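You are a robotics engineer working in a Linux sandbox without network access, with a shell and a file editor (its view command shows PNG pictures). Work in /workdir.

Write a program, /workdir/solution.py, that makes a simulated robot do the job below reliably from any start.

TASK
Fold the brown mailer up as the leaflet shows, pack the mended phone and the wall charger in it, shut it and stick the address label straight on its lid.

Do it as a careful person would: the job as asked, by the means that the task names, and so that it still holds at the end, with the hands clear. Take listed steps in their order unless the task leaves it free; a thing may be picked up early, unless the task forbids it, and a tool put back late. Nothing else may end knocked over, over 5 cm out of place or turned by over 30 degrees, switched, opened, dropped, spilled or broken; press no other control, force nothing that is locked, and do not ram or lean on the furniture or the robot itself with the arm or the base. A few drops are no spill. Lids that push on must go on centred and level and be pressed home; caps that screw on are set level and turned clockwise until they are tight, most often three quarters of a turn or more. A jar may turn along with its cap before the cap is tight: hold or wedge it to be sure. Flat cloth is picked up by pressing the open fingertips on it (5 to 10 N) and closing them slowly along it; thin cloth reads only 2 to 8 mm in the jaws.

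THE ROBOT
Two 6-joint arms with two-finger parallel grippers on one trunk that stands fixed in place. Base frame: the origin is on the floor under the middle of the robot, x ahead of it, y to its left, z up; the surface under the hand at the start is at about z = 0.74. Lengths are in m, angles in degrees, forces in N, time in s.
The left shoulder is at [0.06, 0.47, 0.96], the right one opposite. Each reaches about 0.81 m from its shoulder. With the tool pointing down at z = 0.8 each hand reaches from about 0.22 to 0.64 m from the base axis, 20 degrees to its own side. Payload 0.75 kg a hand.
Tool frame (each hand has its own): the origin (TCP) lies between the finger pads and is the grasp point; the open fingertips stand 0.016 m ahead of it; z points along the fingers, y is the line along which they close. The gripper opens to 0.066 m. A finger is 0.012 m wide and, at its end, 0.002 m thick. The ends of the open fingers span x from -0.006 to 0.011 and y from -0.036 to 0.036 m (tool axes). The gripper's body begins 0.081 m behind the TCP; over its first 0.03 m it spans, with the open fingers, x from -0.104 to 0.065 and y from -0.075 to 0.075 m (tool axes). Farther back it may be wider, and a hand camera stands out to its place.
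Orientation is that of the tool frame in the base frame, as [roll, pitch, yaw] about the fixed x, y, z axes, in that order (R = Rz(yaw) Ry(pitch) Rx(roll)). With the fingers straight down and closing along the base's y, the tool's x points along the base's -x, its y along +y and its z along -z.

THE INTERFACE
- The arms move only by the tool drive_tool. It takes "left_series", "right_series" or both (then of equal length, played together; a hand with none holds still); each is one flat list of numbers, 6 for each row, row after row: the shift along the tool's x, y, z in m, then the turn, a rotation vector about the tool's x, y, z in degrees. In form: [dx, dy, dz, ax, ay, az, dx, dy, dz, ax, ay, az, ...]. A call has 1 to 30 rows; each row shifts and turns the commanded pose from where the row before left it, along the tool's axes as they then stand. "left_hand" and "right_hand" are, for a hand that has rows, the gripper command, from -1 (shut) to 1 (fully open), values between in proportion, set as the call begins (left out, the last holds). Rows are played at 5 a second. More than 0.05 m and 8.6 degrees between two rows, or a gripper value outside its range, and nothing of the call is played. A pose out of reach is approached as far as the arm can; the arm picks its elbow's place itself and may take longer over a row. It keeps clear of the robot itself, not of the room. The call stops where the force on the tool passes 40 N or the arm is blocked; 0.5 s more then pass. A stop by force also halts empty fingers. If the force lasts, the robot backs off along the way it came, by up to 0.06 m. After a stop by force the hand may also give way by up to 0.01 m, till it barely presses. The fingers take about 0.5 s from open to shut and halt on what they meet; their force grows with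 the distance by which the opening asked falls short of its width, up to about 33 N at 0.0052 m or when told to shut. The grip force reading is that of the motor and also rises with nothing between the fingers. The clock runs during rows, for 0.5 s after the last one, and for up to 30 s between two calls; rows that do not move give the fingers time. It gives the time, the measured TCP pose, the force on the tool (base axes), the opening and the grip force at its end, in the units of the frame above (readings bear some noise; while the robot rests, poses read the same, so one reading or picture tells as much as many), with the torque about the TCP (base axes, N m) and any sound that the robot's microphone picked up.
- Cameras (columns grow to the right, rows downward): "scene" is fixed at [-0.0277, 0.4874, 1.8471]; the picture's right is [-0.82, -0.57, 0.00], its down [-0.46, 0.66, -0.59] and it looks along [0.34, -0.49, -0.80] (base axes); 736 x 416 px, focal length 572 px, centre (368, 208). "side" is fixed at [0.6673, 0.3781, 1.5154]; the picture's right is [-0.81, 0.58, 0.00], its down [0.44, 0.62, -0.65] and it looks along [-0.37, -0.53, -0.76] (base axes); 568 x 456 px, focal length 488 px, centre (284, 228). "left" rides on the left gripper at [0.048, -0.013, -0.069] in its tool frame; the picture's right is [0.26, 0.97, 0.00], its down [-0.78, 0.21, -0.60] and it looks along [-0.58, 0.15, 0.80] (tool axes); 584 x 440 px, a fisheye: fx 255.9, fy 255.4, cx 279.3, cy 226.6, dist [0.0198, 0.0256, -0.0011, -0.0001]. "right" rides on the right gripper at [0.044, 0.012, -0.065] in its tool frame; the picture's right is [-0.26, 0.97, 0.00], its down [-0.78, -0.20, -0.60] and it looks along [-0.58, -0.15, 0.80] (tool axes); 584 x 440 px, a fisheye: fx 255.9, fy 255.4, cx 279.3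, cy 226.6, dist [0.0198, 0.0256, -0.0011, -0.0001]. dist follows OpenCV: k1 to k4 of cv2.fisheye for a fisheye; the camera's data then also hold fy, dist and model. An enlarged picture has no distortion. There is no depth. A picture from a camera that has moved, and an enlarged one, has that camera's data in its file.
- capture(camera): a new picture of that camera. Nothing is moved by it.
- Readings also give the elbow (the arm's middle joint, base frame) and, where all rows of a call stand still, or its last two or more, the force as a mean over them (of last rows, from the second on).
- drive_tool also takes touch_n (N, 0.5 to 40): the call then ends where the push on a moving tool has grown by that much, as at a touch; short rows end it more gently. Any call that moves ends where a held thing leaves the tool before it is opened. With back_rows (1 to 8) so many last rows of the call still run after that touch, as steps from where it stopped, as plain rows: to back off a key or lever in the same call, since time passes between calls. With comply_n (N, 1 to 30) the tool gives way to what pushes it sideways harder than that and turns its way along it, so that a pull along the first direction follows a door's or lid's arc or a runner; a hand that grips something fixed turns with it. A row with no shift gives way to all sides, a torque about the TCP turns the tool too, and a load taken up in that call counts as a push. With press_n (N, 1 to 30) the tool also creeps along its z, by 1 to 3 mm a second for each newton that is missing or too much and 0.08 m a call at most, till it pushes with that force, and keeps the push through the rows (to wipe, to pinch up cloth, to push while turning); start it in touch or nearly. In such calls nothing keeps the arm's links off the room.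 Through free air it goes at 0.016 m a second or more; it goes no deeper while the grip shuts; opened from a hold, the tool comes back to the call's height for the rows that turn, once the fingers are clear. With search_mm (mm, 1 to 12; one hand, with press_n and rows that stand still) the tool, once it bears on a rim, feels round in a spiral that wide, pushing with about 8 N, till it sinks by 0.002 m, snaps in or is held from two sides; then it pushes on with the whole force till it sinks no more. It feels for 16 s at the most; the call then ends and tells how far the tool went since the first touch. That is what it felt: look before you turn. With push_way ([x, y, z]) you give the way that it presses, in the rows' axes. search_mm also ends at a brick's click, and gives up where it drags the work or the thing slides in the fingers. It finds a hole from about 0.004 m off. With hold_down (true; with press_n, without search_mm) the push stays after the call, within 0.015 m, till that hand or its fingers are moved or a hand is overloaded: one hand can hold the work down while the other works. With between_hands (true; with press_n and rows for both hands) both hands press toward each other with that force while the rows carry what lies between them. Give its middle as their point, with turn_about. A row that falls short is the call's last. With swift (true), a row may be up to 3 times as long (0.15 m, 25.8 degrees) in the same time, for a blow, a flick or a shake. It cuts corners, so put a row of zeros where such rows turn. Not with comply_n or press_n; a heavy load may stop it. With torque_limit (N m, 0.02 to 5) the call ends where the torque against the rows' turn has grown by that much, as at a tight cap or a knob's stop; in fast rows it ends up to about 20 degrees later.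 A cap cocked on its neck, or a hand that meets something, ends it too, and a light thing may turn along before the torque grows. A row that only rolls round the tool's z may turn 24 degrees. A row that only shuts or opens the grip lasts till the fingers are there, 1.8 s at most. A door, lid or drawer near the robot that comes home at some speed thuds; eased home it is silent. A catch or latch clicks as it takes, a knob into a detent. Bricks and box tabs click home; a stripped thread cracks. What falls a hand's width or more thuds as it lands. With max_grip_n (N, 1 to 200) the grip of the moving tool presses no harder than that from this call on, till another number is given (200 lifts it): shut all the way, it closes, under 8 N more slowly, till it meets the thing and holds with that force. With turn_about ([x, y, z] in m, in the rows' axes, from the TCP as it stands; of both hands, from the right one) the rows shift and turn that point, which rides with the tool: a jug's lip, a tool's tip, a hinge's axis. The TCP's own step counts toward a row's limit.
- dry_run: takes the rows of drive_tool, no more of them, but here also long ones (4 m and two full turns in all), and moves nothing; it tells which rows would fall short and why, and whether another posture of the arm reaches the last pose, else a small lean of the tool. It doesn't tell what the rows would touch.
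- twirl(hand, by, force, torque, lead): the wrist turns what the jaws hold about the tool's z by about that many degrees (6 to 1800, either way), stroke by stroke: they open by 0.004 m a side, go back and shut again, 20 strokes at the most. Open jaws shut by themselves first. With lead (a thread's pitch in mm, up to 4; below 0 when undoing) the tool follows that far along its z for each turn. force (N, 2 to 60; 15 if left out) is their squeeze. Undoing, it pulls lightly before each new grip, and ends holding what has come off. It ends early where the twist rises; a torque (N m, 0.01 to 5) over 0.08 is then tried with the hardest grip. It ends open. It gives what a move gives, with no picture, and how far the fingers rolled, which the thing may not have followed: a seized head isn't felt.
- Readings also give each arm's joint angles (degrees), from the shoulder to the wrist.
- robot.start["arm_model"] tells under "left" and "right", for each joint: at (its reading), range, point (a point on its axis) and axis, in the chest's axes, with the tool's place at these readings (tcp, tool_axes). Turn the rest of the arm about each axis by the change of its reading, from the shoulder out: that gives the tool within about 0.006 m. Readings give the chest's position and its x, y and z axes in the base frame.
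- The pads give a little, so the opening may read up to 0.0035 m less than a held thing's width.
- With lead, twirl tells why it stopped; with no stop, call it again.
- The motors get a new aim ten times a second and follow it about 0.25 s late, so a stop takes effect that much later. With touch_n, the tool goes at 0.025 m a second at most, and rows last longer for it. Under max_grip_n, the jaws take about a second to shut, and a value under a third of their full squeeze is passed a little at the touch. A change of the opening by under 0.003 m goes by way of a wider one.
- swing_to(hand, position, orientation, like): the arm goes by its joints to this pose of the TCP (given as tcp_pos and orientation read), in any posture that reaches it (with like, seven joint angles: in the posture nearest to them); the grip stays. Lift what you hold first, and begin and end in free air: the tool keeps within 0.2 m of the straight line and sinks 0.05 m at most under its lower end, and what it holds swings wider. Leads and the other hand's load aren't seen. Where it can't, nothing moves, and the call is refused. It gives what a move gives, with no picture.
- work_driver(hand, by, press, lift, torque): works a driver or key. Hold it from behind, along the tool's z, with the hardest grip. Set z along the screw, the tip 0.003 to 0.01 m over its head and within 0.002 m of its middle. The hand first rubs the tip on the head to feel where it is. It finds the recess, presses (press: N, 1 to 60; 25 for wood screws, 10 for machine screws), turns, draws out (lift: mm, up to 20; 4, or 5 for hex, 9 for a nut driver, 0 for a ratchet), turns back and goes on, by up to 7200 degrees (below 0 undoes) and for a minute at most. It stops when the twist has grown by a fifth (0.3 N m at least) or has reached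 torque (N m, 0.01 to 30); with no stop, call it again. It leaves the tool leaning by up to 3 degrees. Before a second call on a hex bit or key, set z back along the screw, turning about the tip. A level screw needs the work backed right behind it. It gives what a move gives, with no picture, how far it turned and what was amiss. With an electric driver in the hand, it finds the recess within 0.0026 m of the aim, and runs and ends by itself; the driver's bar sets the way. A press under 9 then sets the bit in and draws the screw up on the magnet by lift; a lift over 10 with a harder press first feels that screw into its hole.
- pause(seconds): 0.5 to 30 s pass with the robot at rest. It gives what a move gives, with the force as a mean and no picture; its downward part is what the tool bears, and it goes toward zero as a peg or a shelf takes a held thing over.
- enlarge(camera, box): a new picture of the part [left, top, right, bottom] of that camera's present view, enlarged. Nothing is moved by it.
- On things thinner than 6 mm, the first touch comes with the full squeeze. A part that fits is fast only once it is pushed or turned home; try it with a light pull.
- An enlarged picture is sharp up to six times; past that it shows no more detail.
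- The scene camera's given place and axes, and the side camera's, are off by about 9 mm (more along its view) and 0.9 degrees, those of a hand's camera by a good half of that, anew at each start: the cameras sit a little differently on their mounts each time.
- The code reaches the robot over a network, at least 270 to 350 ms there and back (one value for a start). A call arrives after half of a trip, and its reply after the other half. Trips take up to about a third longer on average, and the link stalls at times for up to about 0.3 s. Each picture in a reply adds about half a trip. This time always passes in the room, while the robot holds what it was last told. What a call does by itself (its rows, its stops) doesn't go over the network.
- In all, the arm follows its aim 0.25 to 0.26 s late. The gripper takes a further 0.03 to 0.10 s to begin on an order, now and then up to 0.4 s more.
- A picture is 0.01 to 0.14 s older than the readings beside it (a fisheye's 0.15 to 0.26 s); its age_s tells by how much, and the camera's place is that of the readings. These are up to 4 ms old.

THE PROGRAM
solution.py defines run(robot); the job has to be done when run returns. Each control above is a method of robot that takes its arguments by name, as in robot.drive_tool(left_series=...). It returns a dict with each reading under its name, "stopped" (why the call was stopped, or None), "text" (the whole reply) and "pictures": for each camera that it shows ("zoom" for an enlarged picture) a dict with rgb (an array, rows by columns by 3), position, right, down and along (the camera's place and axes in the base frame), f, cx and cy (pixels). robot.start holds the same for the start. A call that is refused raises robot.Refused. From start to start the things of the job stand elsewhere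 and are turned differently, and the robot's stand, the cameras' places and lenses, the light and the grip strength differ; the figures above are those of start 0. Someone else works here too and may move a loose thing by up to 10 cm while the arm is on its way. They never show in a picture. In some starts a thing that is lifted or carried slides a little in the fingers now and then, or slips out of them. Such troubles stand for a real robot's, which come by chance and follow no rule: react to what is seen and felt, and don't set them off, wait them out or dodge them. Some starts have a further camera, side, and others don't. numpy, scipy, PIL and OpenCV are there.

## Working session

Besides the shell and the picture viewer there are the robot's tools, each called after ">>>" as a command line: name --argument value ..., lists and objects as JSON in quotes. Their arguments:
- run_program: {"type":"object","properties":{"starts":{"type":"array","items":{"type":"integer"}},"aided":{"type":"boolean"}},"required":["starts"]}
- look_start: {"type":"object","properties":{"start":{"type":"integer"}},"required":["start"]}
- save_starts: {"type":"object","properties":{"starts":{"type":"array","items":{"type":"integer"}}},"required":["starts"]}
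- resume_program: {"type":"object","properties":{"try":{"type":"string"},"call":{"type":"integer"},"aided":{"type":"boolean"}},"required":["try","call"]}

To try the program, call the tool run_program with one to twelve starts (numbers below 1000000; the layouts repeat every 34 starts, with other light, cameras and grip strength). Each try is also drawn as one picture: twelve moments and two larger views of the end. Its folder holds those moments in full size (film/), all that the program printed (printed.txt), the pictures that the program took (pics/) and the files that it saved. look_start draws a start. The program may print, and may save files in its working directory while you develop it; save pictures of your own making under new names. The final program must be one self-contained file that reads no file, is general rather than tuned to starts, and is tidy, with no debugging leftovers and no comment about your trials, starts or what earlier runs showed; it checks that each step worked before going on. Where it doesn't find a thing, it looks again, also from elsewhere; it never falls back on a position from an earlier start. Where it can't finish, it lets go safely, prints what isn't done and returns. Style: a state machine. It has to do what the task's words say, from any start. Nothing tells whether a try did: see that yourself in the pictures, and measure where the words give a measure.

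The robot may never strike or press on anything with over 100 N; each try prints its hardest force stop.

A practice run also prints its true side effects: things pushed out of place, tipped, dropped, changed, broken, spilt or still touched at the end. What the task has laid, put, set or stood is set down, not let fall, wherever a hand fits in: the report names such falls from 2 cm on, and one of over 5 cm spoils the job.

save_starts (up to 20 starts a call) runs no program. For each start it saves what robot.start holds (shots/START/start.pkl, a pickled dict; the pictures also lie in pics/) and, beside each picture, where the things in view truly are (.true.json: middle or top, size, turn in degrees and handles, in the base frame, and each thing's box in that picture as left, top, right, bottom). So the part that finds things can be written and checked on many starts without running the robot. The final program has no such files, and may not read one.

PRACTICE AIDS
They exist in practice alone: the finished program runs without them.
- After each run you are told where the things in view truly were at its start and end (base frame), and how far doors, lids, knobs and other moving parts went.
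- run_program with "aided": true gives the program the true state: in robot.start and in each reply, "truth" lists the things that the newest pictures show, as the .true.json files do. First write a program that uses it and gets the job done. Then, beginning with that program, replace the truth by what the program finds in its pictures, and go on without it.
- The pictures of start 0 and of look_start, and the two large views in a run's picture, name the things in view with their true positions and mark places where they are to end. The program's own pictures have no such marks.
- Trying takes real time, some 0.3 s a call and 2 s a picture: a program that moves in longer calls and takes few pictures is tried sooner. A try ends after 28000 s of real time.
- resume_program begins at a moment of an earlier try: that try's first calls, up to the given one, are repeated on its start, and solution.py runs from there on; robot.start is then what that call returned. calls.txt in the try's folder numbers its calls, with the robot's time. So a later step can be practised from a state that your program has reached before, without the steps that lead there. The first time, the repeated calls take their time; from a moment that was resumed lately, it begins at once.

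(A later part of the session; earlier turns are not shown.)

```bash
cd /workdir; ls; ls src tools; wc -l src/*; for k in 12 0; do echo == $k; cat runs/072_start$k/out.txt | cut -c1-220 | head -150; done
```

```text
__pycache__
cal12.pkl
exp
mk.sh
old
pics
runs
shots
solution.py
src
src_ctx6
start0
tools
view
src:
base.py
bench.py
card.py
dev5.py
eyes.py
job.py
motion.py
plan.py
poses.py
room.py
run5.py
shape.py
sight.py
truth5.py

tools:
cal.py
calls.py
easels.pkl
env.py
fake.py
fitcal.py
lay.py
mont.py
o.sh
ortho.py
plan.py
rooms.py
sysid.py
sysid2.py
sysid3.py
   130 src/base.py
   101 src/bench.py
   124 src/card.py
    68 src/dev5.py
   167 src/eyes.py
   460 src/job.py
   269 src/motion.py
   288 src/plan.py
   159 src/poses.py
    53 src/room.py
    23 src/run5.py
    44 src/shape.py
   109 src/sight.py
    20 src/truth5.py
  2015 total
== 12
== #0 t0 survey
cal 11 ['scene', 'side'] [0.1 0.6 0.3]
== #62 t100 clear_table
== #62 t100 raise_front
room ('right', 25) [ 350. -120.  -70.] 16
  #87 look box(-2,-1,0) 
 #98 squeezed r 26,-87,-0 e(1,-3,1) g53.3/16 box(0,-4,-0) 
 #100 turned r 24,-65,26 e(-1,3,3) g52.7/14 box(-3,4,1) front=53
  #101 STOP stopped in row 2 (right hand): the force on the tool passed its limit at 40 N (the reading
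  !! [('raise_front', 1520), ('work', 1029), ('go', 320)] box(-3,5,1) front=22
raise_front: stopped in row 2 (right hand): the force on the tool passed its limit at 40 N (the readings are from after the stop); the commanded pose is now the measured one
  !! [('recover', 1882), ('back_off', 1047), ('go', 320)] box(-4,5,1) 
getting clear: the right hand cannot reach [ 0.4 -0.1  0.8]
== #103 t178 raise_front
  #107 look box(-4,5,1) 
room ('right', 60) None 16
  #112 look box(3,4,1) 
 #117 squeezed r 61,-86,0 e(1,-2,1) g58.9/4 box(0,-3,-0) front=20
 #119 turned r 61,-70,24 e(1,0,-1) g52.7/8 box(0,-2,-0) front=69
  #122 STOP stopped in row 4 (right hand): the held thing left the tool; the commanded pose is now the
  #123 STOP stopped (right hand): the held thing left the tool; the commanded pose is now the measured
 #123 squeezed r 61,-85,3 e(-0,0,0) g44.9/0 box(-1,-10,-1) front=36
  #130 look box(-3,1,-1) front=88
== #130 t221 crease_back
room right None 16
 #134 tipped l -45,95,2 e(-0,0,-1) g0.0/26 r 66,-26,66 e(3,1,-1) g1.9/33 box(2,14,2,t36) back=36 front=53
  #142 look box(0,2,-0) back=30 front=88
== #142 t240 stand_front
room right [ 375. -100.  -85.] 16
  #156 look box(-1,14,2,t20) front=51
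  #160 look box(-0,-1,-0,t20) 
 #170 front l -49,32,1 e(1,0,-0) g0.0/26 r 20,-18,27 e(-5,-5,3) g0.0/26 box(2,-2,0) Lfear=-31 front=148 Rfear=-31
  #180 look box(2,-2,1) Lfear=-13 front=82 Rfear=-13
== #180 t291 stand_back
room right [275. -60. -90.] 16
  #195 look box(0,-5,-0) back=27 front=89
room right [ 312.5  -60.  -105. ] 16
  #201 look box(-0,2,1) 
  #208 look front=82
 #220 back l -160,1,4 e(-0,1,1) g60.4/1 r 2,1,34 e(-8,-5,16) g0.0/26 box(2,2,0) Lbear=-28 back=149 front=77 lid=6 Rbear=-28
  #229 look box(3,-1,-1) Lbear=-13 back=81 Rbear=-13
== #229 t361 fold_ears
room right [337.5 -60.  -90. ] 16
  #239 look box(1,-5,-0,t1) back=78 front=89 lid=4
room right [337.5 -60.  -90. ] 16
  #245 look box(0,-3,-1) 
  #252 look front=82
  #265 look back=76 front=90
room left [312.5 -60.  -75. ] 16
  #271 look box(3,-0,-0) 
 #281 Lbear l -51,30,24 e(3,1,2) g0.0/26 box(8,8,-3) Lbear=130 Lwing=11 back=79
  #285 look box(7,7,-2) Lbear=66
  !! [('fold_ears', 1628), ('expect', 1488)] 
fold_ears: the left back ear stands at 66 degrees
  #294 look front=82
== #294 t451 fold_ears
room right None 16
  #303 look back=75 front=90
room left None 16
 #311 Lbear l -55,33,23 e(-1,4,1) g0.0/26 Lbear=149 back=70
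  #315 look Lbear=77
room left [350. -60. -90.] 16
  #322 look box(-1,-3,1) 
 #331 Lfear l -54,-30,21 e(0,-3,-1) g0.0/26 Lfear=157
  #336 look Lfear=81
room left [ 375. -140.  -80.] 16
  #351 look box(2,-3,2) Lwing=14 back=82
room left [ 387.5 -120.   -90. ] 16
  #358 look box(2,0,-1) 
  #366 look front=82
  #371 look box(3,-5,3) back=80
  #378 look box(-0,-5,-0) front=89
room right None 10
 #385 Rbear r 56,31,22 e(1,2,-1) g0.2/26 box(-3,-0,-1) back=71 Rbear=145
  #389 look box(-3,-1,-1) Rbear=74
room right [400. -40. -90.] 16
  #395 look box(3,-3,-1) 
 #402 Rfear r 55,-28,22 e(0,-1,-0) g0.2/26 box(-4,0,0) Rfear=149
  #407 look box(-4,-0,0) Rfear=77
room right [375. -40. -90.] 16
  #414 look box(-1,4,-0) 
route 10 -2
  #423 look back=82
== #423 t644 fold_sides
room right [412.5 -40.  -90. ] 16
  #430 look box(2,-1,-1) 
 #436 lowered l -51,-45,33 e(-5,7,0) g1.9/33 r 181,-10,45 e(3,2,0) g0.2/26 box(-8,8,1) back=79 Rinner=8 Rtop=9 Router=22
 #438 up l -51,-45,33 e(-5,7,0) g1.9/33 r 93,-13,99 e(-0,-1,0) g0.2/26 box(-7,8,1) Router=82 Rfear=88 Rbear=86
  #446 STOP stopped in row 2 (right hand): the force on the tool passed its limit at 53 N (the reading
  !! [('fold_sides', 1654), ('roll_side', 1685), ('work', 1029)] box(-15,19,3) front=85 Rinner=2 Rtop=59 Router=91 Rfear=107 Rbear=98
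fold_sides: stopped in row 2 (right hand): the force on the tool passed its limit at 53 N (the readings are from after the stop); the commanded pose is now the measured one
  #457 look box(-42,27,-2) back=75 front=82 Rtop=35 Router=63 Rfear=90 Rbear=80
== #457 t701 fold_sides
room left [400.  20. -90.] 15
  #462 look Router=52
  !! [('fold_sides', 1651), ('steady', 1604), ('hold', 1333)] Rbear=76
fold_sides: something is in the way of the left hand
== #469 t720 fold_sides
room left [350.  -0. -90.] 16
  !! [('fold_sides', 1651), ('steady', 1604), ('hold', 1333)] 
fold_sides: something is in the way of the left hand
== #480 t736 fold_sides
room left [350.  -0. -90.] 16
  !! [('fold_sides', 1651), ('steady', 1604), ('hold', 1333)] 
fold_sides: something is in the way of the left hand
== #491 t752 fold_sides
room left [350.  -0. -90.] 16
  !! [('fold_sides', 1651), ('steady', 1604), ('hold', 1333)] 
fold_sides: something is in the way of the left hand
  #502 look Router=50
== #502 t768 fold_sides
room left [350.  -0. -90.] 16
  !! [('fold_sides', 1651), ('steady', 1604), ('hold', 1333)] 
fold_sides: something is in the way of the left hand
== #513 t784 fold_sides
room left [350.  -0. -90.] 16
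  !! [('fold_sides', 1651), ('steady', 1604), ('hold', 1333)] 
fold_sides: something is in the way of the left hand
The job is not done: it stops at the step fold_sides.
== #524 t800 end {'Louter': 0, 'Ltop': 0, 'Lbear': 77, 'Linner': 1, 'Lfear': 81, 'Lwing': 14, 'back': 75, 'front': 82, 'Rinner': 1, 'Rtop': 35, 'Router': 50, 'lid': 4, 'Rfear': 90, 'Rbear': 74, 'tuck': -1, 'Rwing': 1}
== 0
== #0 t0 survey
cal 11 ['scene', 'side'] [6.8 1.5 0.1]
== #56 t100 clear_table
== #56 t100 raise_front
room ('right', 25) [ 375. -100. -100.] 16
  #85 look box(-2,2,2) 
 #96 squeezed r 27,-87,0 e(2,-3,1) g56.8/15 box(-0,-6,-0) 
 #98 turned r 25,-70,24 e(0,-0,-0) g56.1/13 box(-5,-1,3) front=52
 #101 squeezed r 27,-84,2 e(2,1,1) g51.7/6 box(-5,-6,3) front=22
 #103 turned r 24,-70,23 e(-1,-2,1) g51.2/7 box(-8,-4,4) front=71
 #106 squeezed r 26,-83,2 e(1,2,1) g42.4/3 box(-4,-11,2) front=40
  #107 STOP stopped in row 2 (right hand): the held thing left the tool; the commanded pose is now the
  #108 STOP stopped (right hand): the held thing left the tool; the commanded pose is now the measured
  #114 look box(-3,2,-1) front=83
== #114 t218 crease_back
room right [325. -60. -90.] 16
  #121 look box(2,4,-1) 
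 #125 tipped l -45,97,2 e(-0,2,-1) g0.0/25 r 29,-30,66 e(-1,-3,-1) g2.6/6 box(-0,11,1,t36) back=36 front=53
  #133 look box(0,3,1) back=29 front=83
== #133 t246 stand_front
room right [375. -60. -85.] 16
  #148 look box(-0,20,1,t28) front=47
  #153 look box(0,-2,-0,t28) 
 #164 front l -51,33,1 e(-1,1,-0) g0.0/25 r 18,-19,27 e(-7,-6,4) g0.0/24 box(2,-3,1) Lfear=-28 front=147 Rfear=-28
  #174 look box(2,-2,1) Lfear=-12 front=82 Rfear=-12
== #174 t300 stand_back
room right [300. -60. -90.] 16
  #189 look box(2,-9,-0) back=27 front=90
room right [ 312.5 -100.  -100. ] 16
  #196 look box(-1,3,1) 
  #204 look front=82
 #217 back l -157,-1,4 e(3,-1,1) g60.1/0 r 4,7,31 e(-6,1,13) g0.0/24 box(0,2,0) Lbear=-28 back=150 lid=3 Rbear=-28
  #227 look box(2,-7,-2) Lbear=-13 back=81 front=79 Rbear=-13
== #227 t372 fold_ears
room right [ 337.5 -100.   -90. ] 16
  #241 look box(-1,-8,0) back=79 front=90
room right [ 337.5 -100.   -90. ] 16
  #248 look box(3,-1,-1) 
  #256 look box(2,1,0) front=82
  #268 look box(-1,-0,0,t1) back=76 front=90
room left [325. -20. -65.] 16
  #275 look box(4,-0,-0) 
 #283 Lbear l -54,30,22 e(0,2,-1) g0.1/26 Lbear=151 back=71
  #288 look Lbear=78
room left [ 337.5 -100.   -95. ] 16
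 #302 Lfear l -52,-30,19 e(2,-3,-2) g0.1/26 box(2,-1,0) Lfear=155
  #307 look box(2,-1,0) Lfear=80
room left [312.5  -0.  -55. ] 16
  #316 look box(23,13,-14) Lwing=8 back=65 front=93
room left [312.5  -0.  -55. ] 16
  !! [('fold_ears', 1629), ('right_back', 1636), ('steady', 1605)] box(31,14,-10,t2) Lwing=4
fold_ears: something is in the way of the right hand
  #329 look box(22,2,8) Lwing=-1 back=59 lid=-1 front=82 Rbear=-9
== #329 t504 fold_ears
room left [337.5 -20.  -90. ] 16
  #341 look box(-1,-4,-0,t1) back=61 front=89
room left [337.5 -20.  -90. ] 16
  #348 look back=64
  #356 look front=82
  #367 look front=89
room right None 16
 #375 Rbear r 56,33,21 e(2,4,-2) g0.0/26 back=70 Rbear=151
  #380 look Rbear=78
room right None 14
 #388 Rfear r 54,-30,20 e(-1,-3,-2) g0.0/26 Rfear=157
  #393 look Rfear=81
room right None 16
  #403 look back=82
== #403 t610 fold_sides
room right None 9
 #409 lowered l -47,-51,30 e(-1,1,-2) g1.6/33 r 182,-11,43 e(4,1,-2) g0.0/26 box(-3,2,1) Linner=2 back=78 Rinner=9 Rtop=10 Router=23
 #411 up l -46,-51,30 e(-1,1,-2) g1.6/33 r 93,-13,98 e(-0,-1,-1) g0.0/26 box(-3,1,1) Rinner=6 Rtop=7 Rfear=89 Router=84 Rbear=88
 #421 closed r 85,-11,12 e(-1,-3,-5) g8.2/25 box(0,-0,-0,t1) Rinner=120 Rtop=59 Router=90 Rbear=90
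 #431 rim r 76,-8,64 e(-4,-0,3) g0.1/24 Rinner=81 Rtop=36 Rfear=86 Router=54
  #438 look Rinner=69 Router=52 Rbear=78
room right None 16
  #446 look front=82 Rfear=81
  #451 look Rinner=71 Rtop=38
  !! [('fold_sides', 1651), ('steady', 1604), ('hold', 1335)] box(-5,5,-0) back=92 Rinner=81 Rtop=33 Rfear=87 Router=80 Rbear=161
fold_sides: something is in the way of the right hand
  #459 look box(-6,5,-1) back=82 Rinner=69 Rtop=37 Rfear=81 Router=52 Rbear=85
== #459 t695 fold_sides
room left None 16
  #472 look box(0,-6,0) front=90 Rfear=86
room right None 16
 #478 lowered l -45,-52,33 e(0,-1,1) g1.9/33 r 179,-11,44 e(1,1,-1) g0.2/26 box(1,-2,-1) back=78
 #480 up l -45,-52,33 e(0,-0,1) g1.9/33 r 93,-13,98 e(-0,-1,-1) g0.2/26 
  #488 STOP stopped in row 2 (right hand): the force on the tool passed its limit at 54 N (the reading
  !! [('fold_sides', 1654), ('roll_side', 1685), ('work', 1029)] back=80 Rinner=27 Rtop=80 Rfear=90 Router=90 Rbear=99
fold_sides: stopped in row 2 (right hand): the force on the tool passed its limit at 54 N (the readings are from after the stop); the commanded pose is now the measured one
  #500 look box(-1,1,-2) front=82 Rinner=36 Rtop=50 Rfear=81 Router=52 Rbear=85
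== #500 t762 fold_sides
room left None 16
  !! [('fold_sides', 1651), ('steady', 1604), ('hold', 1335)] 
fold_sides: something is in the way of the left hand
== #513 t779 fold_sides
room left None 16
  !! [('fold_sides', 1651), ('steady', 1604), ('hold', 1335)] 
fold_sides: something is in the way of the left hand
== #526 t796 fold_sides
room left None 16
  !! [('fold_sides', 1651), ('steady', 1604), ('hold', 1335)] 
fold_sides: something is in the way of the left hand
== #539 t813 fold_sides
room left None 16
  #552 look box(-1,-3,1) back=78 front=90 Rfear=86
room right None 16
 #558 lowered l -45,-53,32 e(-1,1,-0) g1.6/33 r 179,-12,44 e(0,0,-0) g0.1/24 box(2,-2,-1) 
 #560 up l -45,-53,32 e(-1,1,-0) g1.6/33 r 90,-13,100 e(-3,-1,1) g0.1/23 box(2,-2,-1) 
  #568 STOP stopped in row 2 (right hand): the force on the tool passed its limit at 51 N (the reading
  !! [('fold_sides', 1654), ('roll_side', 1685), ('work', 1029)] box(2,-2,-1) back=84 Rinner=32 Rtop=77 Rfear=88 Router=76 Rbear=147
fold_sides: stopped in row 2 (right hand): the force on the tool passed its limit at 51 N (the readings are from after the stop); the commanded pose is now the measured one
  !! [('recover', 1880), ('close', 375), ('drive', 369)] box(3,1,-2) back=82 front=83 Rinner=40 Rtop=68 Rfear=86 Rbear=87
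getting clear: left hand out of reach, approached as far as the arm can: row 1 (row 1: the arm can't take that pose from this posture; short by 0.0 m and 3.0 degrees)
== #572 t866 fold_sides
room left None 16
  #579 look box(1,-1,-3) Rinner=36 Rtop=51 Rfear=81
  #585 look front=89 Rfear=86
room right None 15
 #591 lowered l -47,-52,31 e(-1,0,-1) g1.6/33 r 178,-12,45 e(-1,-0,0) g0.0/26 box(-2,-1,-0) back=78 Router=50
 #593 up l -47,-52,31 e(-1,0,-1) g1.6/33 r 91,-14,100 e(-2,-2,1) g0.0/26 box(-2,-1,-0) 
  #603 STOP stopped in row 2 (right hand): the force on the tool passed its limit at 53 N (the reading
  !! [('fold_sides', 1654), ('roll_side', 1685), ('work', 1029)] back=82 Rinner=30 Rtop=81 Router=65 Rbear=118
fold_sides: stopped in row 2 (right hand): the force on the tool passed its limit at 53 N (the readings are from after the stop); the commanded pose is now the measured one
  #615 look box(-0,1,-2) front=82 Rinner=36 Rtop=55 Rfear=81 Router=52 Rbear=87
The job is not done: it stops at the step fold_sides.
== #615 t938 end {'Lbear': 77, 'Louter': 0, 'Ltop': 1, 'Linner': 1, 'Lwing': -1, 'back': 80, 'Lfear': 79, 'lid': 0, 'front': 82, 'tuck': 0, 'Rinner': 36, 'Rtop': 55, 'Rfear': 81, 'Router': 52, 'Rbear': 87, 'Rwing': 1}
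```

```bash
cd /workdir; cat src/job.py
```

```text
# ---------------------------------------------------------------- the job

ROLLING = ((82, 82, 12, 45, 1), (73, 72, 5, 45, 2), (69, 62, 0, 45, 4), (48, 60, 0, 49, 1.5), (47, 50, 0, 48, 1),
           (52, 38, 0, 42, 1), (58, 26, 0, 34, 1), (59, 11, 0, 32, 0))   # u, z, lean, opening, force
TILTING = ((-35, 16, 0), (-20, 16, 3), (-5, 16, 15), (8, 17, 28), (16, 20, 36), (24, 23, 36))
TUCKING = ((28, 68, 26, 38), (35, 82, 33, 36), (42, 96, 40, 35), (49, 108, 46, 34), (57, 116, 50, 34), (66, 114, 51, 32),
           (74, 108, 49, 24), (80, 102, 47, 15))


class Job(Planner):
    """The states. Each looks, does what is left of its step, checks it and names the next state."""

    def __init__(self, robot):
        super().__init__(robot)
        self.packed = []

    def survey(self):
        """Find the blank, look at it from all round to learn the true places of hands and cameras, and map the table."""
        for side, arm in self.arm.items():
            self.swing(side, arm.q)
        score, box = find_blank([self.capture(name) for name in self.cameras])
        self.box = box if score > 0.35 else on_table(0.3, 0, -90)
        pictures = self.tour()
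        self.keep('tour', pictures)  #dev
        score, self.box = find_blank(pictures)
        if score < 0.3 or self.calibrate(pictures) < 5:
            raise Trouble('the flat mailer is not found')
        pictures = [p for p in pictures if p.name in SIDES or p.name in self.trusted]
        things = self.find_all(pictures)
        self.room = Room(*relief(pictures, self.box, things), things)
        return 'clear_table'

    def clear_table(self):
        """Set aside goods that lie close to the blank or where the open lid will be."""
        self.clear_away(np.vstack([card_points(self.box, self.folds), grid(np.arange(0.3, 0.58, 0.012), np.arange(-0.12, 0.2, 0.012), [TABLE])]))
        return 'raise_front'

    def expect(self, least, *creases):
        """Look at these creases; they have to be folded at least so far."""
        self.look(*creases)
        for crease in creases:
            if self.folds[crease] < least:
                raise Trouble(f'the {crease} stands at {self.folds[crease]:.0f} degrees')

    def raise_front(self):
        """Grip the flat front wall between its crease and its edge, lever it up and pinch it."""
        self.look('front')
        side, u = self.make_room({(s, u): [(s, across_front(s, u, a), OPEN) for a in (-3.5, 25, 53)]
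                                  for u in (25, 60, -25, -60) for s in BOTH})
        arm = self.arm[side]
        at = lambda *args, **more: across_front(side, u, *args, **more)
        self.park(OTHER[side])
        self.reach(side, at(z=18 + 59 * sind(self.folds['front']), v=-51.3), OPEN)
        self.work(side, [at(z=16, v=-51.3)], step=0.015)
        self.work(side, [at(z=7, v=-51.3)], step=0.004)
        self.settle(side)
        self.work(side, [at(v=-51.3)], step=0.003)
        self.bear_down(17 if self.folds['front'] < 20 else 10, side)
        if self.folds['front'] > 20:
            self.close(side, 0.042, 7, wait=7)
        elif self.close(side, 0.045, 15, wait=7) > 0.058:
            self.close(side, 0.045, 25, wait=4)
            self.close(side, 0.045, 15)
        for _ in range(4):
            gap = arm.gap * 1000
            self.st('squeezed', side)  #dev
            if gap < 46:
                break
            self.work(side, [at(a, gap=gap) for a in range(3, 28, 6)])
            if arm.gap * 1000 < gap - 6:
                self.close(side, OPEN)
                raise Slipped('the front wall has slipped')
            self.work(side, [at(a, gap=gap) for a in range(33, 54, 5)], (0, 0, -12), turn=6)
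            self.st('turned', side)  #dev
            self.work(side, [at(53, v=-51.5)], (0, 0, -10), OPEN, wait=1, sliding=True)
            self.work(side, [at(a, v=-51.5) for a in range(45, -1, -5)], turn=6)
            self.close(side, 0.042, 7, wait=7)
        self.close(side, 0.036, 7)
        self.bear_down(3, side)
        if not 0.0008 < self.close(side, 0, wait=5) < 0.008:
            raise Slipped('the front wall is not between the fingers')
        self.folds['front'], self.holder = 90, side
        self.box = self.box @ pose([0, (inv(self.box) @ arm.T)[1, 3] + 0.0515, 0])
        self.expect(70, 'front')
        return 'crease_back'

    def crease_back(self):
        """With the back wall held flat, tip the floor up by the front wall."""
        if not self.holder:
            return 'raise_front'
        side, other = self.holder, OTHER[self.holder]
        grasp = self.grasp(side)[1]
        spot = (other, on_card(other, max(45, 20 - SIGN[side] * grasp[0, 3] * 1000), 95, (28, 8)), 0)
        self.make_room({side: [spot] + [(side, tipping(grasp, a), 0) for a in (40, 84)]})
        grasp = self.grasp(side)[1]
        self.press(12, spot)
        self.work(side, [tipping(grasp, a) for a in [*range(4, 85, 8), 70, 55, 40]], (0, 0, 0), step=0.016)
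        self.st('tipped')  #dev
        self.relax(other)
        self.go({other: self.box @ hand(other, [120, 60, 110], (28, 0)), side: self.box @ tipping(grasp, 20)}, step=0.02)
        self.work(side, [tipping(grasp, a) for a in (10, 0)], step=0.016)
        self.folds['back'] = 39
        self.park(other)
        self.expect(22, 'back')
        return 'stand_front'

    def stand_front(self):
        """Push the front wall over, with the floor held down, so far that it stays upright."""
        floor = lambda s: (s, on_card(s, 50, 32, (22, 0)), 0)
        self.folds['front'] = min(self.folds['front'], 46) if self.holder else self.folds['front']
        side = self.make_room({s: [floor(OTHER[s]), (s, before_front(s, 35), 0), (s, on_front(s, 155), 0)] for s in BOTH})
        other = OTHER[side]
        self.let_go()
        self.press(16, floor(other))
        start = self.folds['front']
        self.travel(side, self.box @ raised(before_front(side, start), 45), 0)
        self.work(side, [before_front(side, start)], step=0.015)
        self.settle(side, within=0.002)
        for a in (a for a in (60, 90, 120, 140, 150, 155) if a > start):
            push = 2.5 * self.box[:3, :3] @ [0, sind(a), cosd(a)]
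            self.go({side: [self.box @ on_front(side, x) for x in np.linspace(start, a, 4)[1:]]}, step=0.012,
                    force={side: push, other: -16 * UP - push * [0.3, 0.3, 0]})
            start = a
        self.st('front')  #dev
        self.go({side: [self.box @ on_front(side, a) for a in np.linspace(155, 70, 8)]}, force={side: np.zeros(3), other: -16 * UP})
        self.work(side, [raised(on_front(side, 70), 40)])
        self.folds['front'] = 80
        self.lift_off(other)
        self.park(other, side)
        self.expect(72, 'front')
        return 'stand_back'

    def stand_back(self):
        """Push the lid over from behind, so far that the back wall stays upright."""
        self.look('back')
        start = min(self.folds['back'], 80) - 9
        wall = lambda s: (s, on_card(s, 160, 0, (25, 0), 180), 0.06)
        side = self.make_room({s: [wall(OTHER[s]), (s, backed(behind_back(s, start), 45), 0)]
                               + [(s, behind_back(s, a), 0) for a in (start, 60, 90, 125, 162)] for s in BOTH})
        self.let_go()
        self.press(15, wall(OTHER[side]))
        self.travel(side, self.box @ backed(behind_back(side, start), 45), 0)
        self.work(side, [behind_back(side, start)], step=0.015)
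        for a, force in ((90, 0.5), (120, 1), (146, 3), (162, 15)):
            self.work(side, [behind_back(side, x) for x in np.linspace(start, a, 7)], force * np.array([0, -sind(a), cosd(a)]),
                      step=0.025, wait=1)
            start = a
        self.st('back')  #dev
        self.work(side, [behind_back(side, 146)], (0, 0, 0))
        self.work(side, [behind_back(side, a) for a in np.linspace(140, 80, 10)] + [backed(behind_back(side, 80), 80)])
        self.folds['back'] = 81
        self.lift_off(OTHER[side])
        self.park(OTHER[side], side)
        self.expect(70, 'back')
        return 'fold_ears'

    def steady(self, side, needs, *grip):
        """Have the other hand hold the mailer down where this one has room for its needs."""
        self.hold(OTHER[side], *grip)
        self.make_room({side: needs})
        self.bear_down(8, OTHER[side])

    def fold_ears(self):
        """Push each ear in past square, so that it springs back to square."""
        for side in SIDES:
            for wall, v in (('back', 1), ('front', -1)):
                ear = f'{side} {wall} ear'
                if self.folds[ear] > 74:
                    continue
                start = self.folds[ear]
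                near = on_ear(side, wall, start, 14)
                self.steady(side, [(side, T, 0) for T in (backed(near, 40), near)]
                            + [(side, on_ear(side, wall, a), 0) for a in (0, 30, 60, 90, 160)])
                self.travel(side, self.box @ backed(near, 40), 0)
                self.work(side, [near], step=0.015)
                self.settle(side, within=0.002)
                for a in (a for a in (45, 100, 130, 160) if a > start):
                    self.work(side, [on_ear(side, wall, x) for x in np.linspace(start, a, 5)[1:]], (-sind(a), -v * cosd(a), 0), step=0.012)
                    start = a
                self.st(ear, side)  #dev
                self.work(side, [on_ear(side, wall, a) for a in (135, 110, 95, 85)] + [backed(on_ear(side, wall, 85), 60)], (0, 0, 0), step=0.012)
                self.folds[ear] = 82
                self.expect(74, ear)
            self.right_back(side)
        return 'fold_sides'

    def right_back(self, side):
        """Ease the back wall upright again, if it has been drawn back."""
        if self.folds['back'] < 79 and self.holder == OTHER[side]:
            near = on_back(side, self.folds['back'], 12)
            self.steady(side, [(side, T, 0) for T in (backed(near, 70), near)])
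            self.travel(side, self.box @ backed(near, 70), 0)
            self.work(side, [near], step=0.02)
            self.work(side, [on_back(side, 97)], (0, -1, 0), step=0.005)
            self.work(side, [on_back(side, 80, 6)], (0, 0, 0), step=0.004)
            self.work(side, [backed(on_back(side, 80, 10), 70)])
            self.folds['back'] = 81
            self.look('back')

    def fold_sides(self):
        """Raise each outer wall and roll its inner wall over the ears till the tab clicks into its slot."""
        for side in BOTH:
            chain = [f'{side} {part}' for part in ('outer', 'top', 'inner')]
            if self.folds[chain[0]] > 80:
                continue
            self.steady(side, [(side, T, 0) for T in (under_side(side, 235), under_side(side, 182), on_side(side, 50), on_side(side, 92))]
                        + [(side, astride_side(side, *ROLLING[k][:4]), 0.049) for k in (0, -1)] + [(side, on_rim(side, 60), 0)])
            self.raise_side(side)
            self.roll_side(side)
            self.folds.update(dict.fromkeys(chain, 90))
            self.folds.update({f'{side} front ear': 90, f'{side} back ear': 90, 'back': 86})
            self.park(side)
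            self.expect(80, chain[0])
        return 'fold_wings'

    def raise_side(self, side):
        """Tilt the mailer so that a finger gets under the flat side, and sweep that up."""
        other = OTHER[side]
        home, start = self.arm[other].goal, self.folds[f'{side} outer']
        reach, most = (0.212, 12) if self.folds[f'{other} outer'] < 45 else (0.09, 15)
        edge = self.box @ pose([-SIGN[side] * reach, 0, 0])
        tilted = lambda a: edge @ pose(R=rot([0, -SIGN[side] * np.radians(a), 0])) @ inv(edge) @ home
        self.travel(side, self.box @ under_side(side, 235), 0)
        self.go({other: [tilted(a) for a in (4, 8, most)]}, force={other: np.zeros(3)})
        self.work(side, [under_side(side, 182)], step=0.012)
        self.go({side: [self.box @ on_side(side, a) for a in (22, 30, 38)], other: [tilted(a) for a in (8, 4, 0)]}, step=0.012)
        self.bear_down(8, other)
        self.st('lowered')  #dev
        for a in (65, 92):
            self.work(side, [on_side(side, a - d) for d in (18, 9, 0)], (-0.7 * sind(a), 0, 0.7 * cosd(a)), step=0.015)
        self.st('up')  #dev

    def roll_side(self, side):
        """One finger keeps the outer wall up while the other turns the inner wall down and closes it against the ears."""
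        at = lambda *args: astride_side(side, *args)
        gently = {'max_grip_n': 25, 'sliding': True}
        self.work(side, [at(88, 100, 15, 0)])
        self.settle(side, within=0.002, tries=2)
        for u, z, lean, gap, force in ROLLING:
            self.work(side, [at(u, z, lean, gap)], (0, 0, -force), gap / 1000, step=0.008, **gently)
        self.work(side, [at(90 - gap, z, 0, gap) for gap, z in ((26, 11), (20, 13), (14, 15), (9, 17))], (0, 0, 1), 0,
                  step=0.004, wait=3, **gently)
        self.st('closed', side)  #dev
        self.work(side, [at(81, 10, 0, 9)], (0, 0, -14), step=0.003, sliding=True, wait=1)
        self.relax(side)
        self.close(side, 0.03)
        self.work(side, [at(69, 80, 0, 30)])
        self.work(side, [on_rim(side, 70)], gap=0, turn=8)
        self.settle(side)
        self.work(side, [on_rim(side, 61)], step=0.003)
        self.bear_down(9, side)
        self.st('rim', side)  #dev
        self.lift_off(side)

    def fold_wings(self):
        """Push each wing of the lid in past square."""
        for side, grip in (('left', (45, 25)), ('right', (20, 12))):
            wing = f'{side} wing'
            if self.folds[wing] > 84:
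                continue
            start = self.folds[wing]
            near = on_wing(side, start, 34)
            self.steady(side, [(side, T, 0) for T in (backed(near, 50), near, on_wing(side, 70), on_wing(side, 172))], *grip)
            self.travel(side, self.box @ backed(near, 50), 0)
            self.work(side, [near], step=0.015)
            self.settle(side, within=0.002)
            for a in (a for a in (20, 45, 70, 100, 130, 160, 172) if a > start):
                self.work(side, [on_wing(side, x) for x in np.linspace(start, a, 4)], (-1.6 * sind(a), -1.6 * cosd(a), 0), step=0.012)
                start = a
            self.st(wing, side)  #dev
            self.work(side, [on_wing(side, a) for a in (150, 130, 110, 95, 85)] + [backed(on_wing(side, 85), 60)], (0, 0, 0), step=0.012)
            self.folds[wing] = 94
            self.expect(84, wing)
        return 'fold_tuck'

    def fold_tuck(self):
        """Crease the tuck flap and lean the lid back, out of the way of the packing."""
        side = 'right'
        at = lambda lid, tuck: pinching_tuck(side, self.folds['back'], lid, tuck)
        self.look('lid', 'tuck')
        start = np.array([self.folds['lid'], self.folds['tuck']])
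        self.steady(side, [(side, T, OPEN) for T in (backed(at(*start), 40), at(-46, 62), at(-92, 125))], 20, 12)
        self.travel(side, self.box @ backed(at(*start), 40), OPEN)
        self.work(side, [at(*start)], step=0.015)
        self.settle(side, within=0.002)
        if self.close(side, 0, wait=4) < 0.0008:
            raise Trouble('the tuck flap is not between the fingers')
        there_and_back = [*np.linspace(start, (-92, 125), 9)[1:], (-72, 98), (-52, 72)]
        self.work(side, [at(*folds) for folds in there_and_back], step=0.015, sliding=True)
        self.close(side, 0.04)
        self.go({side: backed(self.arm[side].goal, 50)})
        self.folds.update(lid=-48, tuck=66)
        self.park(side)
        self.look('lid', 'tuck')
        if self.folds['lid'] > -35 or self.folds['tuck'] < 50:
            raise Trouble('the lid does not stay back')
        return 'pack'

    def pack(self):
        """Lay the phone on the floor of the box and the charger on the phone."""
        for name, floor in zip(GOODS, (CARD, CARD + SIZES['phone'][2])):
            if name in self.packed:
                continue
            self.look()
            self.find(name)
            grips = self.grips(name) or self.grips(name, mailer=False)
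            if not grips:
                self.let_go()
                self.fetch(name)
            (lean, frame), spot = next(iter(grips.items())), pose([0, 0.003, floor])
            ways = {k: [('right', spot @ turn @ gripping(lean, z), 0.056) for z in (6, 90)] for k, turn in enumerate(HALF_TURNS)}
            turn = self.make_room(ways, off=[frame @ gripping(lean, z) for z in (5, 50)])
            self.let_go()
            if lean not in self.grips(name):
                self.fetch(name)
            self.pick(name, lean)
            self.go({'right': raised(self.arm['right'].goal, 30)}, step=0.015)
            self.look()
            self.put(name, self.box @ spot @ HALF_TURNS[turn] @ gripping(lean, 6), 85 - floor * 1000)
            self.check_packed(name, self.box @ spot)
            self.packed.append(name)
        self.park('right')
        return 'shut'

    def shut(self):
        """Swing the lid over and steer the tuck flap in behind the front wall, while the other hand steadies the box."""
        side, other = 'right', 'left'
        self.look('lid', 'tuck')
        lid, stages = self.folds['lid'], TUCKING
        if lid < 85:
            first = behind_lid(side, lid, 16, 0, 22) if lid < 20 else astride_lid(side, lid, self.folds['tuck'], 30, 38)[0]
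            poses = [backed(first, 60), first, behind_lid(side, *TILTING[-1]), astride_lid(side, *TUCKING[3])[0], on_lid(side, 91, -9)]
            self.make_room({side: [(other, steadying(other, 60), 0.06)] + [(side, T, OPEN) for T in poses]})
            self.let_go()
            self.press(8, (other, steadying(other, 61.5), 0.06))
            self.travel(side, self.box @ poses[0], OPEN)
            self.work(side, [first], step=0.015)
            self.settle(side, within=0.003)
            if lid < 20:
                self.work(side, [behind_lid(side, *p) for p in [(lid, 16, 0), *TILTING] if p[0] >= lid], (0, -0.7, 0), step=0.015)
            else:
                stages = [(max(lid, p[0]), *p[1:]) for p in TUCKING[1:]]
            for stage in stages:
                T, gap = astride_lid(side, *stage)
                force = np.interp(stage[0], [28, 66], [0.7, 2.8])
                self.work(side, [T], (0, -0.1 * force, -force), gap, step=0.01, max_grip_n=12, sliding=True, wait=1)
            self.st('astride', side)  #dev
            self.work(side, [on_lid(side, 82)], gap=OPEN, sliding=True)
            self.work(side, [on_lid(side, 91)], (0, 0, -7), step=0.004, sliding=True, wait=1)
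            self.work(side, [on_lid(side, 91, -9)], turn=4)
            self.work(side, [on_lid(side, 91, -9, 54)], gap=0.048, max_grip_n=5, wait=5, sliding=True)
            self.close(side, OPEN)
            self.lift_off(*SIDES)
            self.folds.update(lid=91, tuck=88, back=89, front=89)
            self.park(*BOTH)
            self.expect(85, 'lid')
        return 'stick_label'

    def stick_label(self):
        """Peel the label off its feeder, lay it on the lid from its far end on and press that end down."""
        self.look()
        frame = raised(self.find('label'), 75)
        taking = lambda grip: [('left', pinching_label(*grip, back, up), 0.024) for back, up in ((0, 0), (26, 0), (20, 60))]
        margins = {grip: self.hand_margin([frame], taking(grip), but=['label'])[0] for grip in LABEL_GRIPS}
        watching = on_label(85, 40, 55)
        pressing = [('right', T, 0.034) for T in (watching, on_label(), dabbing(-30), dabbing(30))]
        grip = self.make_room({grip: pressing + [('left', laying(grip, *p), 0.008) for p in ((43, 30), (25,), (8,), (8, 0, 22))]
                               for grip, margin in margins.items() if margin >= min(0.004, max(margins.values()))})
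        self.take_label(frame, grip)
        self.travel('right', self.box @ watching, 0)
        self.travel('left', self.box @ laying(grip, 43, 30))
        self.look()
        self.work('left', [laying(grip, 43, 10)], step=0.01)
        self.settle('left')
        fix = self.label_in_hand(grip)
        at = lambda *args: laying(grip, *args) @ fix
        self.work('left', [at(43, 8)], step=0.005, turn=3)
        self.settle('left')
        self.st('over')  #dev
        self.work('left', [at(a) for a in (43, 35, 27, 20, 14)] + [at(8, 0, -1)], step=0.005, sliding=True)
        self.borrowed = None
        self.work('right', [on_label(z=19), on_label(z=5)])
        self.work('right', [on_label(z=-1)], step=0.003)
        self.bear_down(5, 'right')
        self.close('left', 0.008)
        self.work('left', [at(8, 0, 20)], step=0.004, sliding=True)
        self.work('left', [at(8, 50, 30)], sliding=True)
        self.park('left')
        self.lift_off('right')
        return 'press_label'

    def take_label(self, frame, grip):
        at = lambda back, up=0: frame @ pinching_label(*grip, back, up)
        self.travel('left', at(32, 35), 0.024)
        self.settle('left', within=0.002)
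        before, frame = frame, raised(self.find('label', near='left'), 75)
        if np.divide(apart(before, frame), (0.015, 10)).max() > 1:
            raise Trouble('the label has been moved')
        self.go({'left': at(24)})
        self.settle('left')
        self.go({'left': at(0)}, step=0.008)
        self.settle('left')
        self.close('left', 0, wait=4)
        self.st('pinched', 'left')  #dev
        self.borrowed = 'left', at(0)
        self.arm['left'].load = label_in_fingers(grip), np.array([0.052, 0.074, 0.002])
        self.go({'left': [at(2, 8), at(6, 25)]}, step=0.005)
        self.go({'left': at(20, 70)}, step=0.01)

    def press_label(self):
        """Press the label on all over, from its far end to its near end."""
        self.look()
        self.travel('right', self.box @ dabbing(30, 20), 0.034)
        for v, gap in ((30, 0.034), (10, 0.034), (-10, 0.034), (-30, 0.034), (-30, 0), (-5, 0)):
            self.work('right', [dabbing(v, 10)], (0, 0, 0), gap)
            self.work('right', [dabbing(v, 3), dabbing(v, -1)], step=0.004)
            self.bear_down(5, 'right')
            self.work('right', [dabbing(v, 10)], (0, 0, 0), step=0.006)
        self.park(*BOTH)
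        self.expect(85, 'lid')
        self.check_label()
        return 'done'

    def recover(self):
        """Set down what is held, get both hands clear of the work and see how it stands."""
        self.holder = None
        self.relax(*SIDES)
        if self.borrowed:
            (side, T), self.borrowed = self.borrowed, None
            if self.arm[side].gap > 0.008 or side == 'left':
                self.travel(side, raised(T, 35))
                self.go({side: T}, step=0.008, sliding=True)
        for side, arm in self.arm.items():
            if arm.squeeze > 3 and arm.gap > 0.0008:
                self.close(side, min(OPEN, arm.gap + 0.02))
            if arm.T[2, 3] < TABLE + 0.14:
                self.back_off(side)
        self.park(*SIDES)
        if self.room:
            self.look(*CREASES)


def run(robot):
    job, state, failures = Job(robot), 'survey', Counter()
    while state != 'done':
        try:
            state = getattr(job, state)()
        except Again:
            failures[state] += 1
        except (Trouble, robot.Refused) as trouble:
            print(f'{state}: {trouble}')
            failures[state] += 0.4 if isinstance(trouble, Slipped) else 1
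            try:
                job.recover()
            except (Trouble, robot.Refused) as more:
                print(f'getting clear: {more}')
        if failures[state] > 6:
            print(f'The job is not done: it stops at the step {state}.')
            return
```

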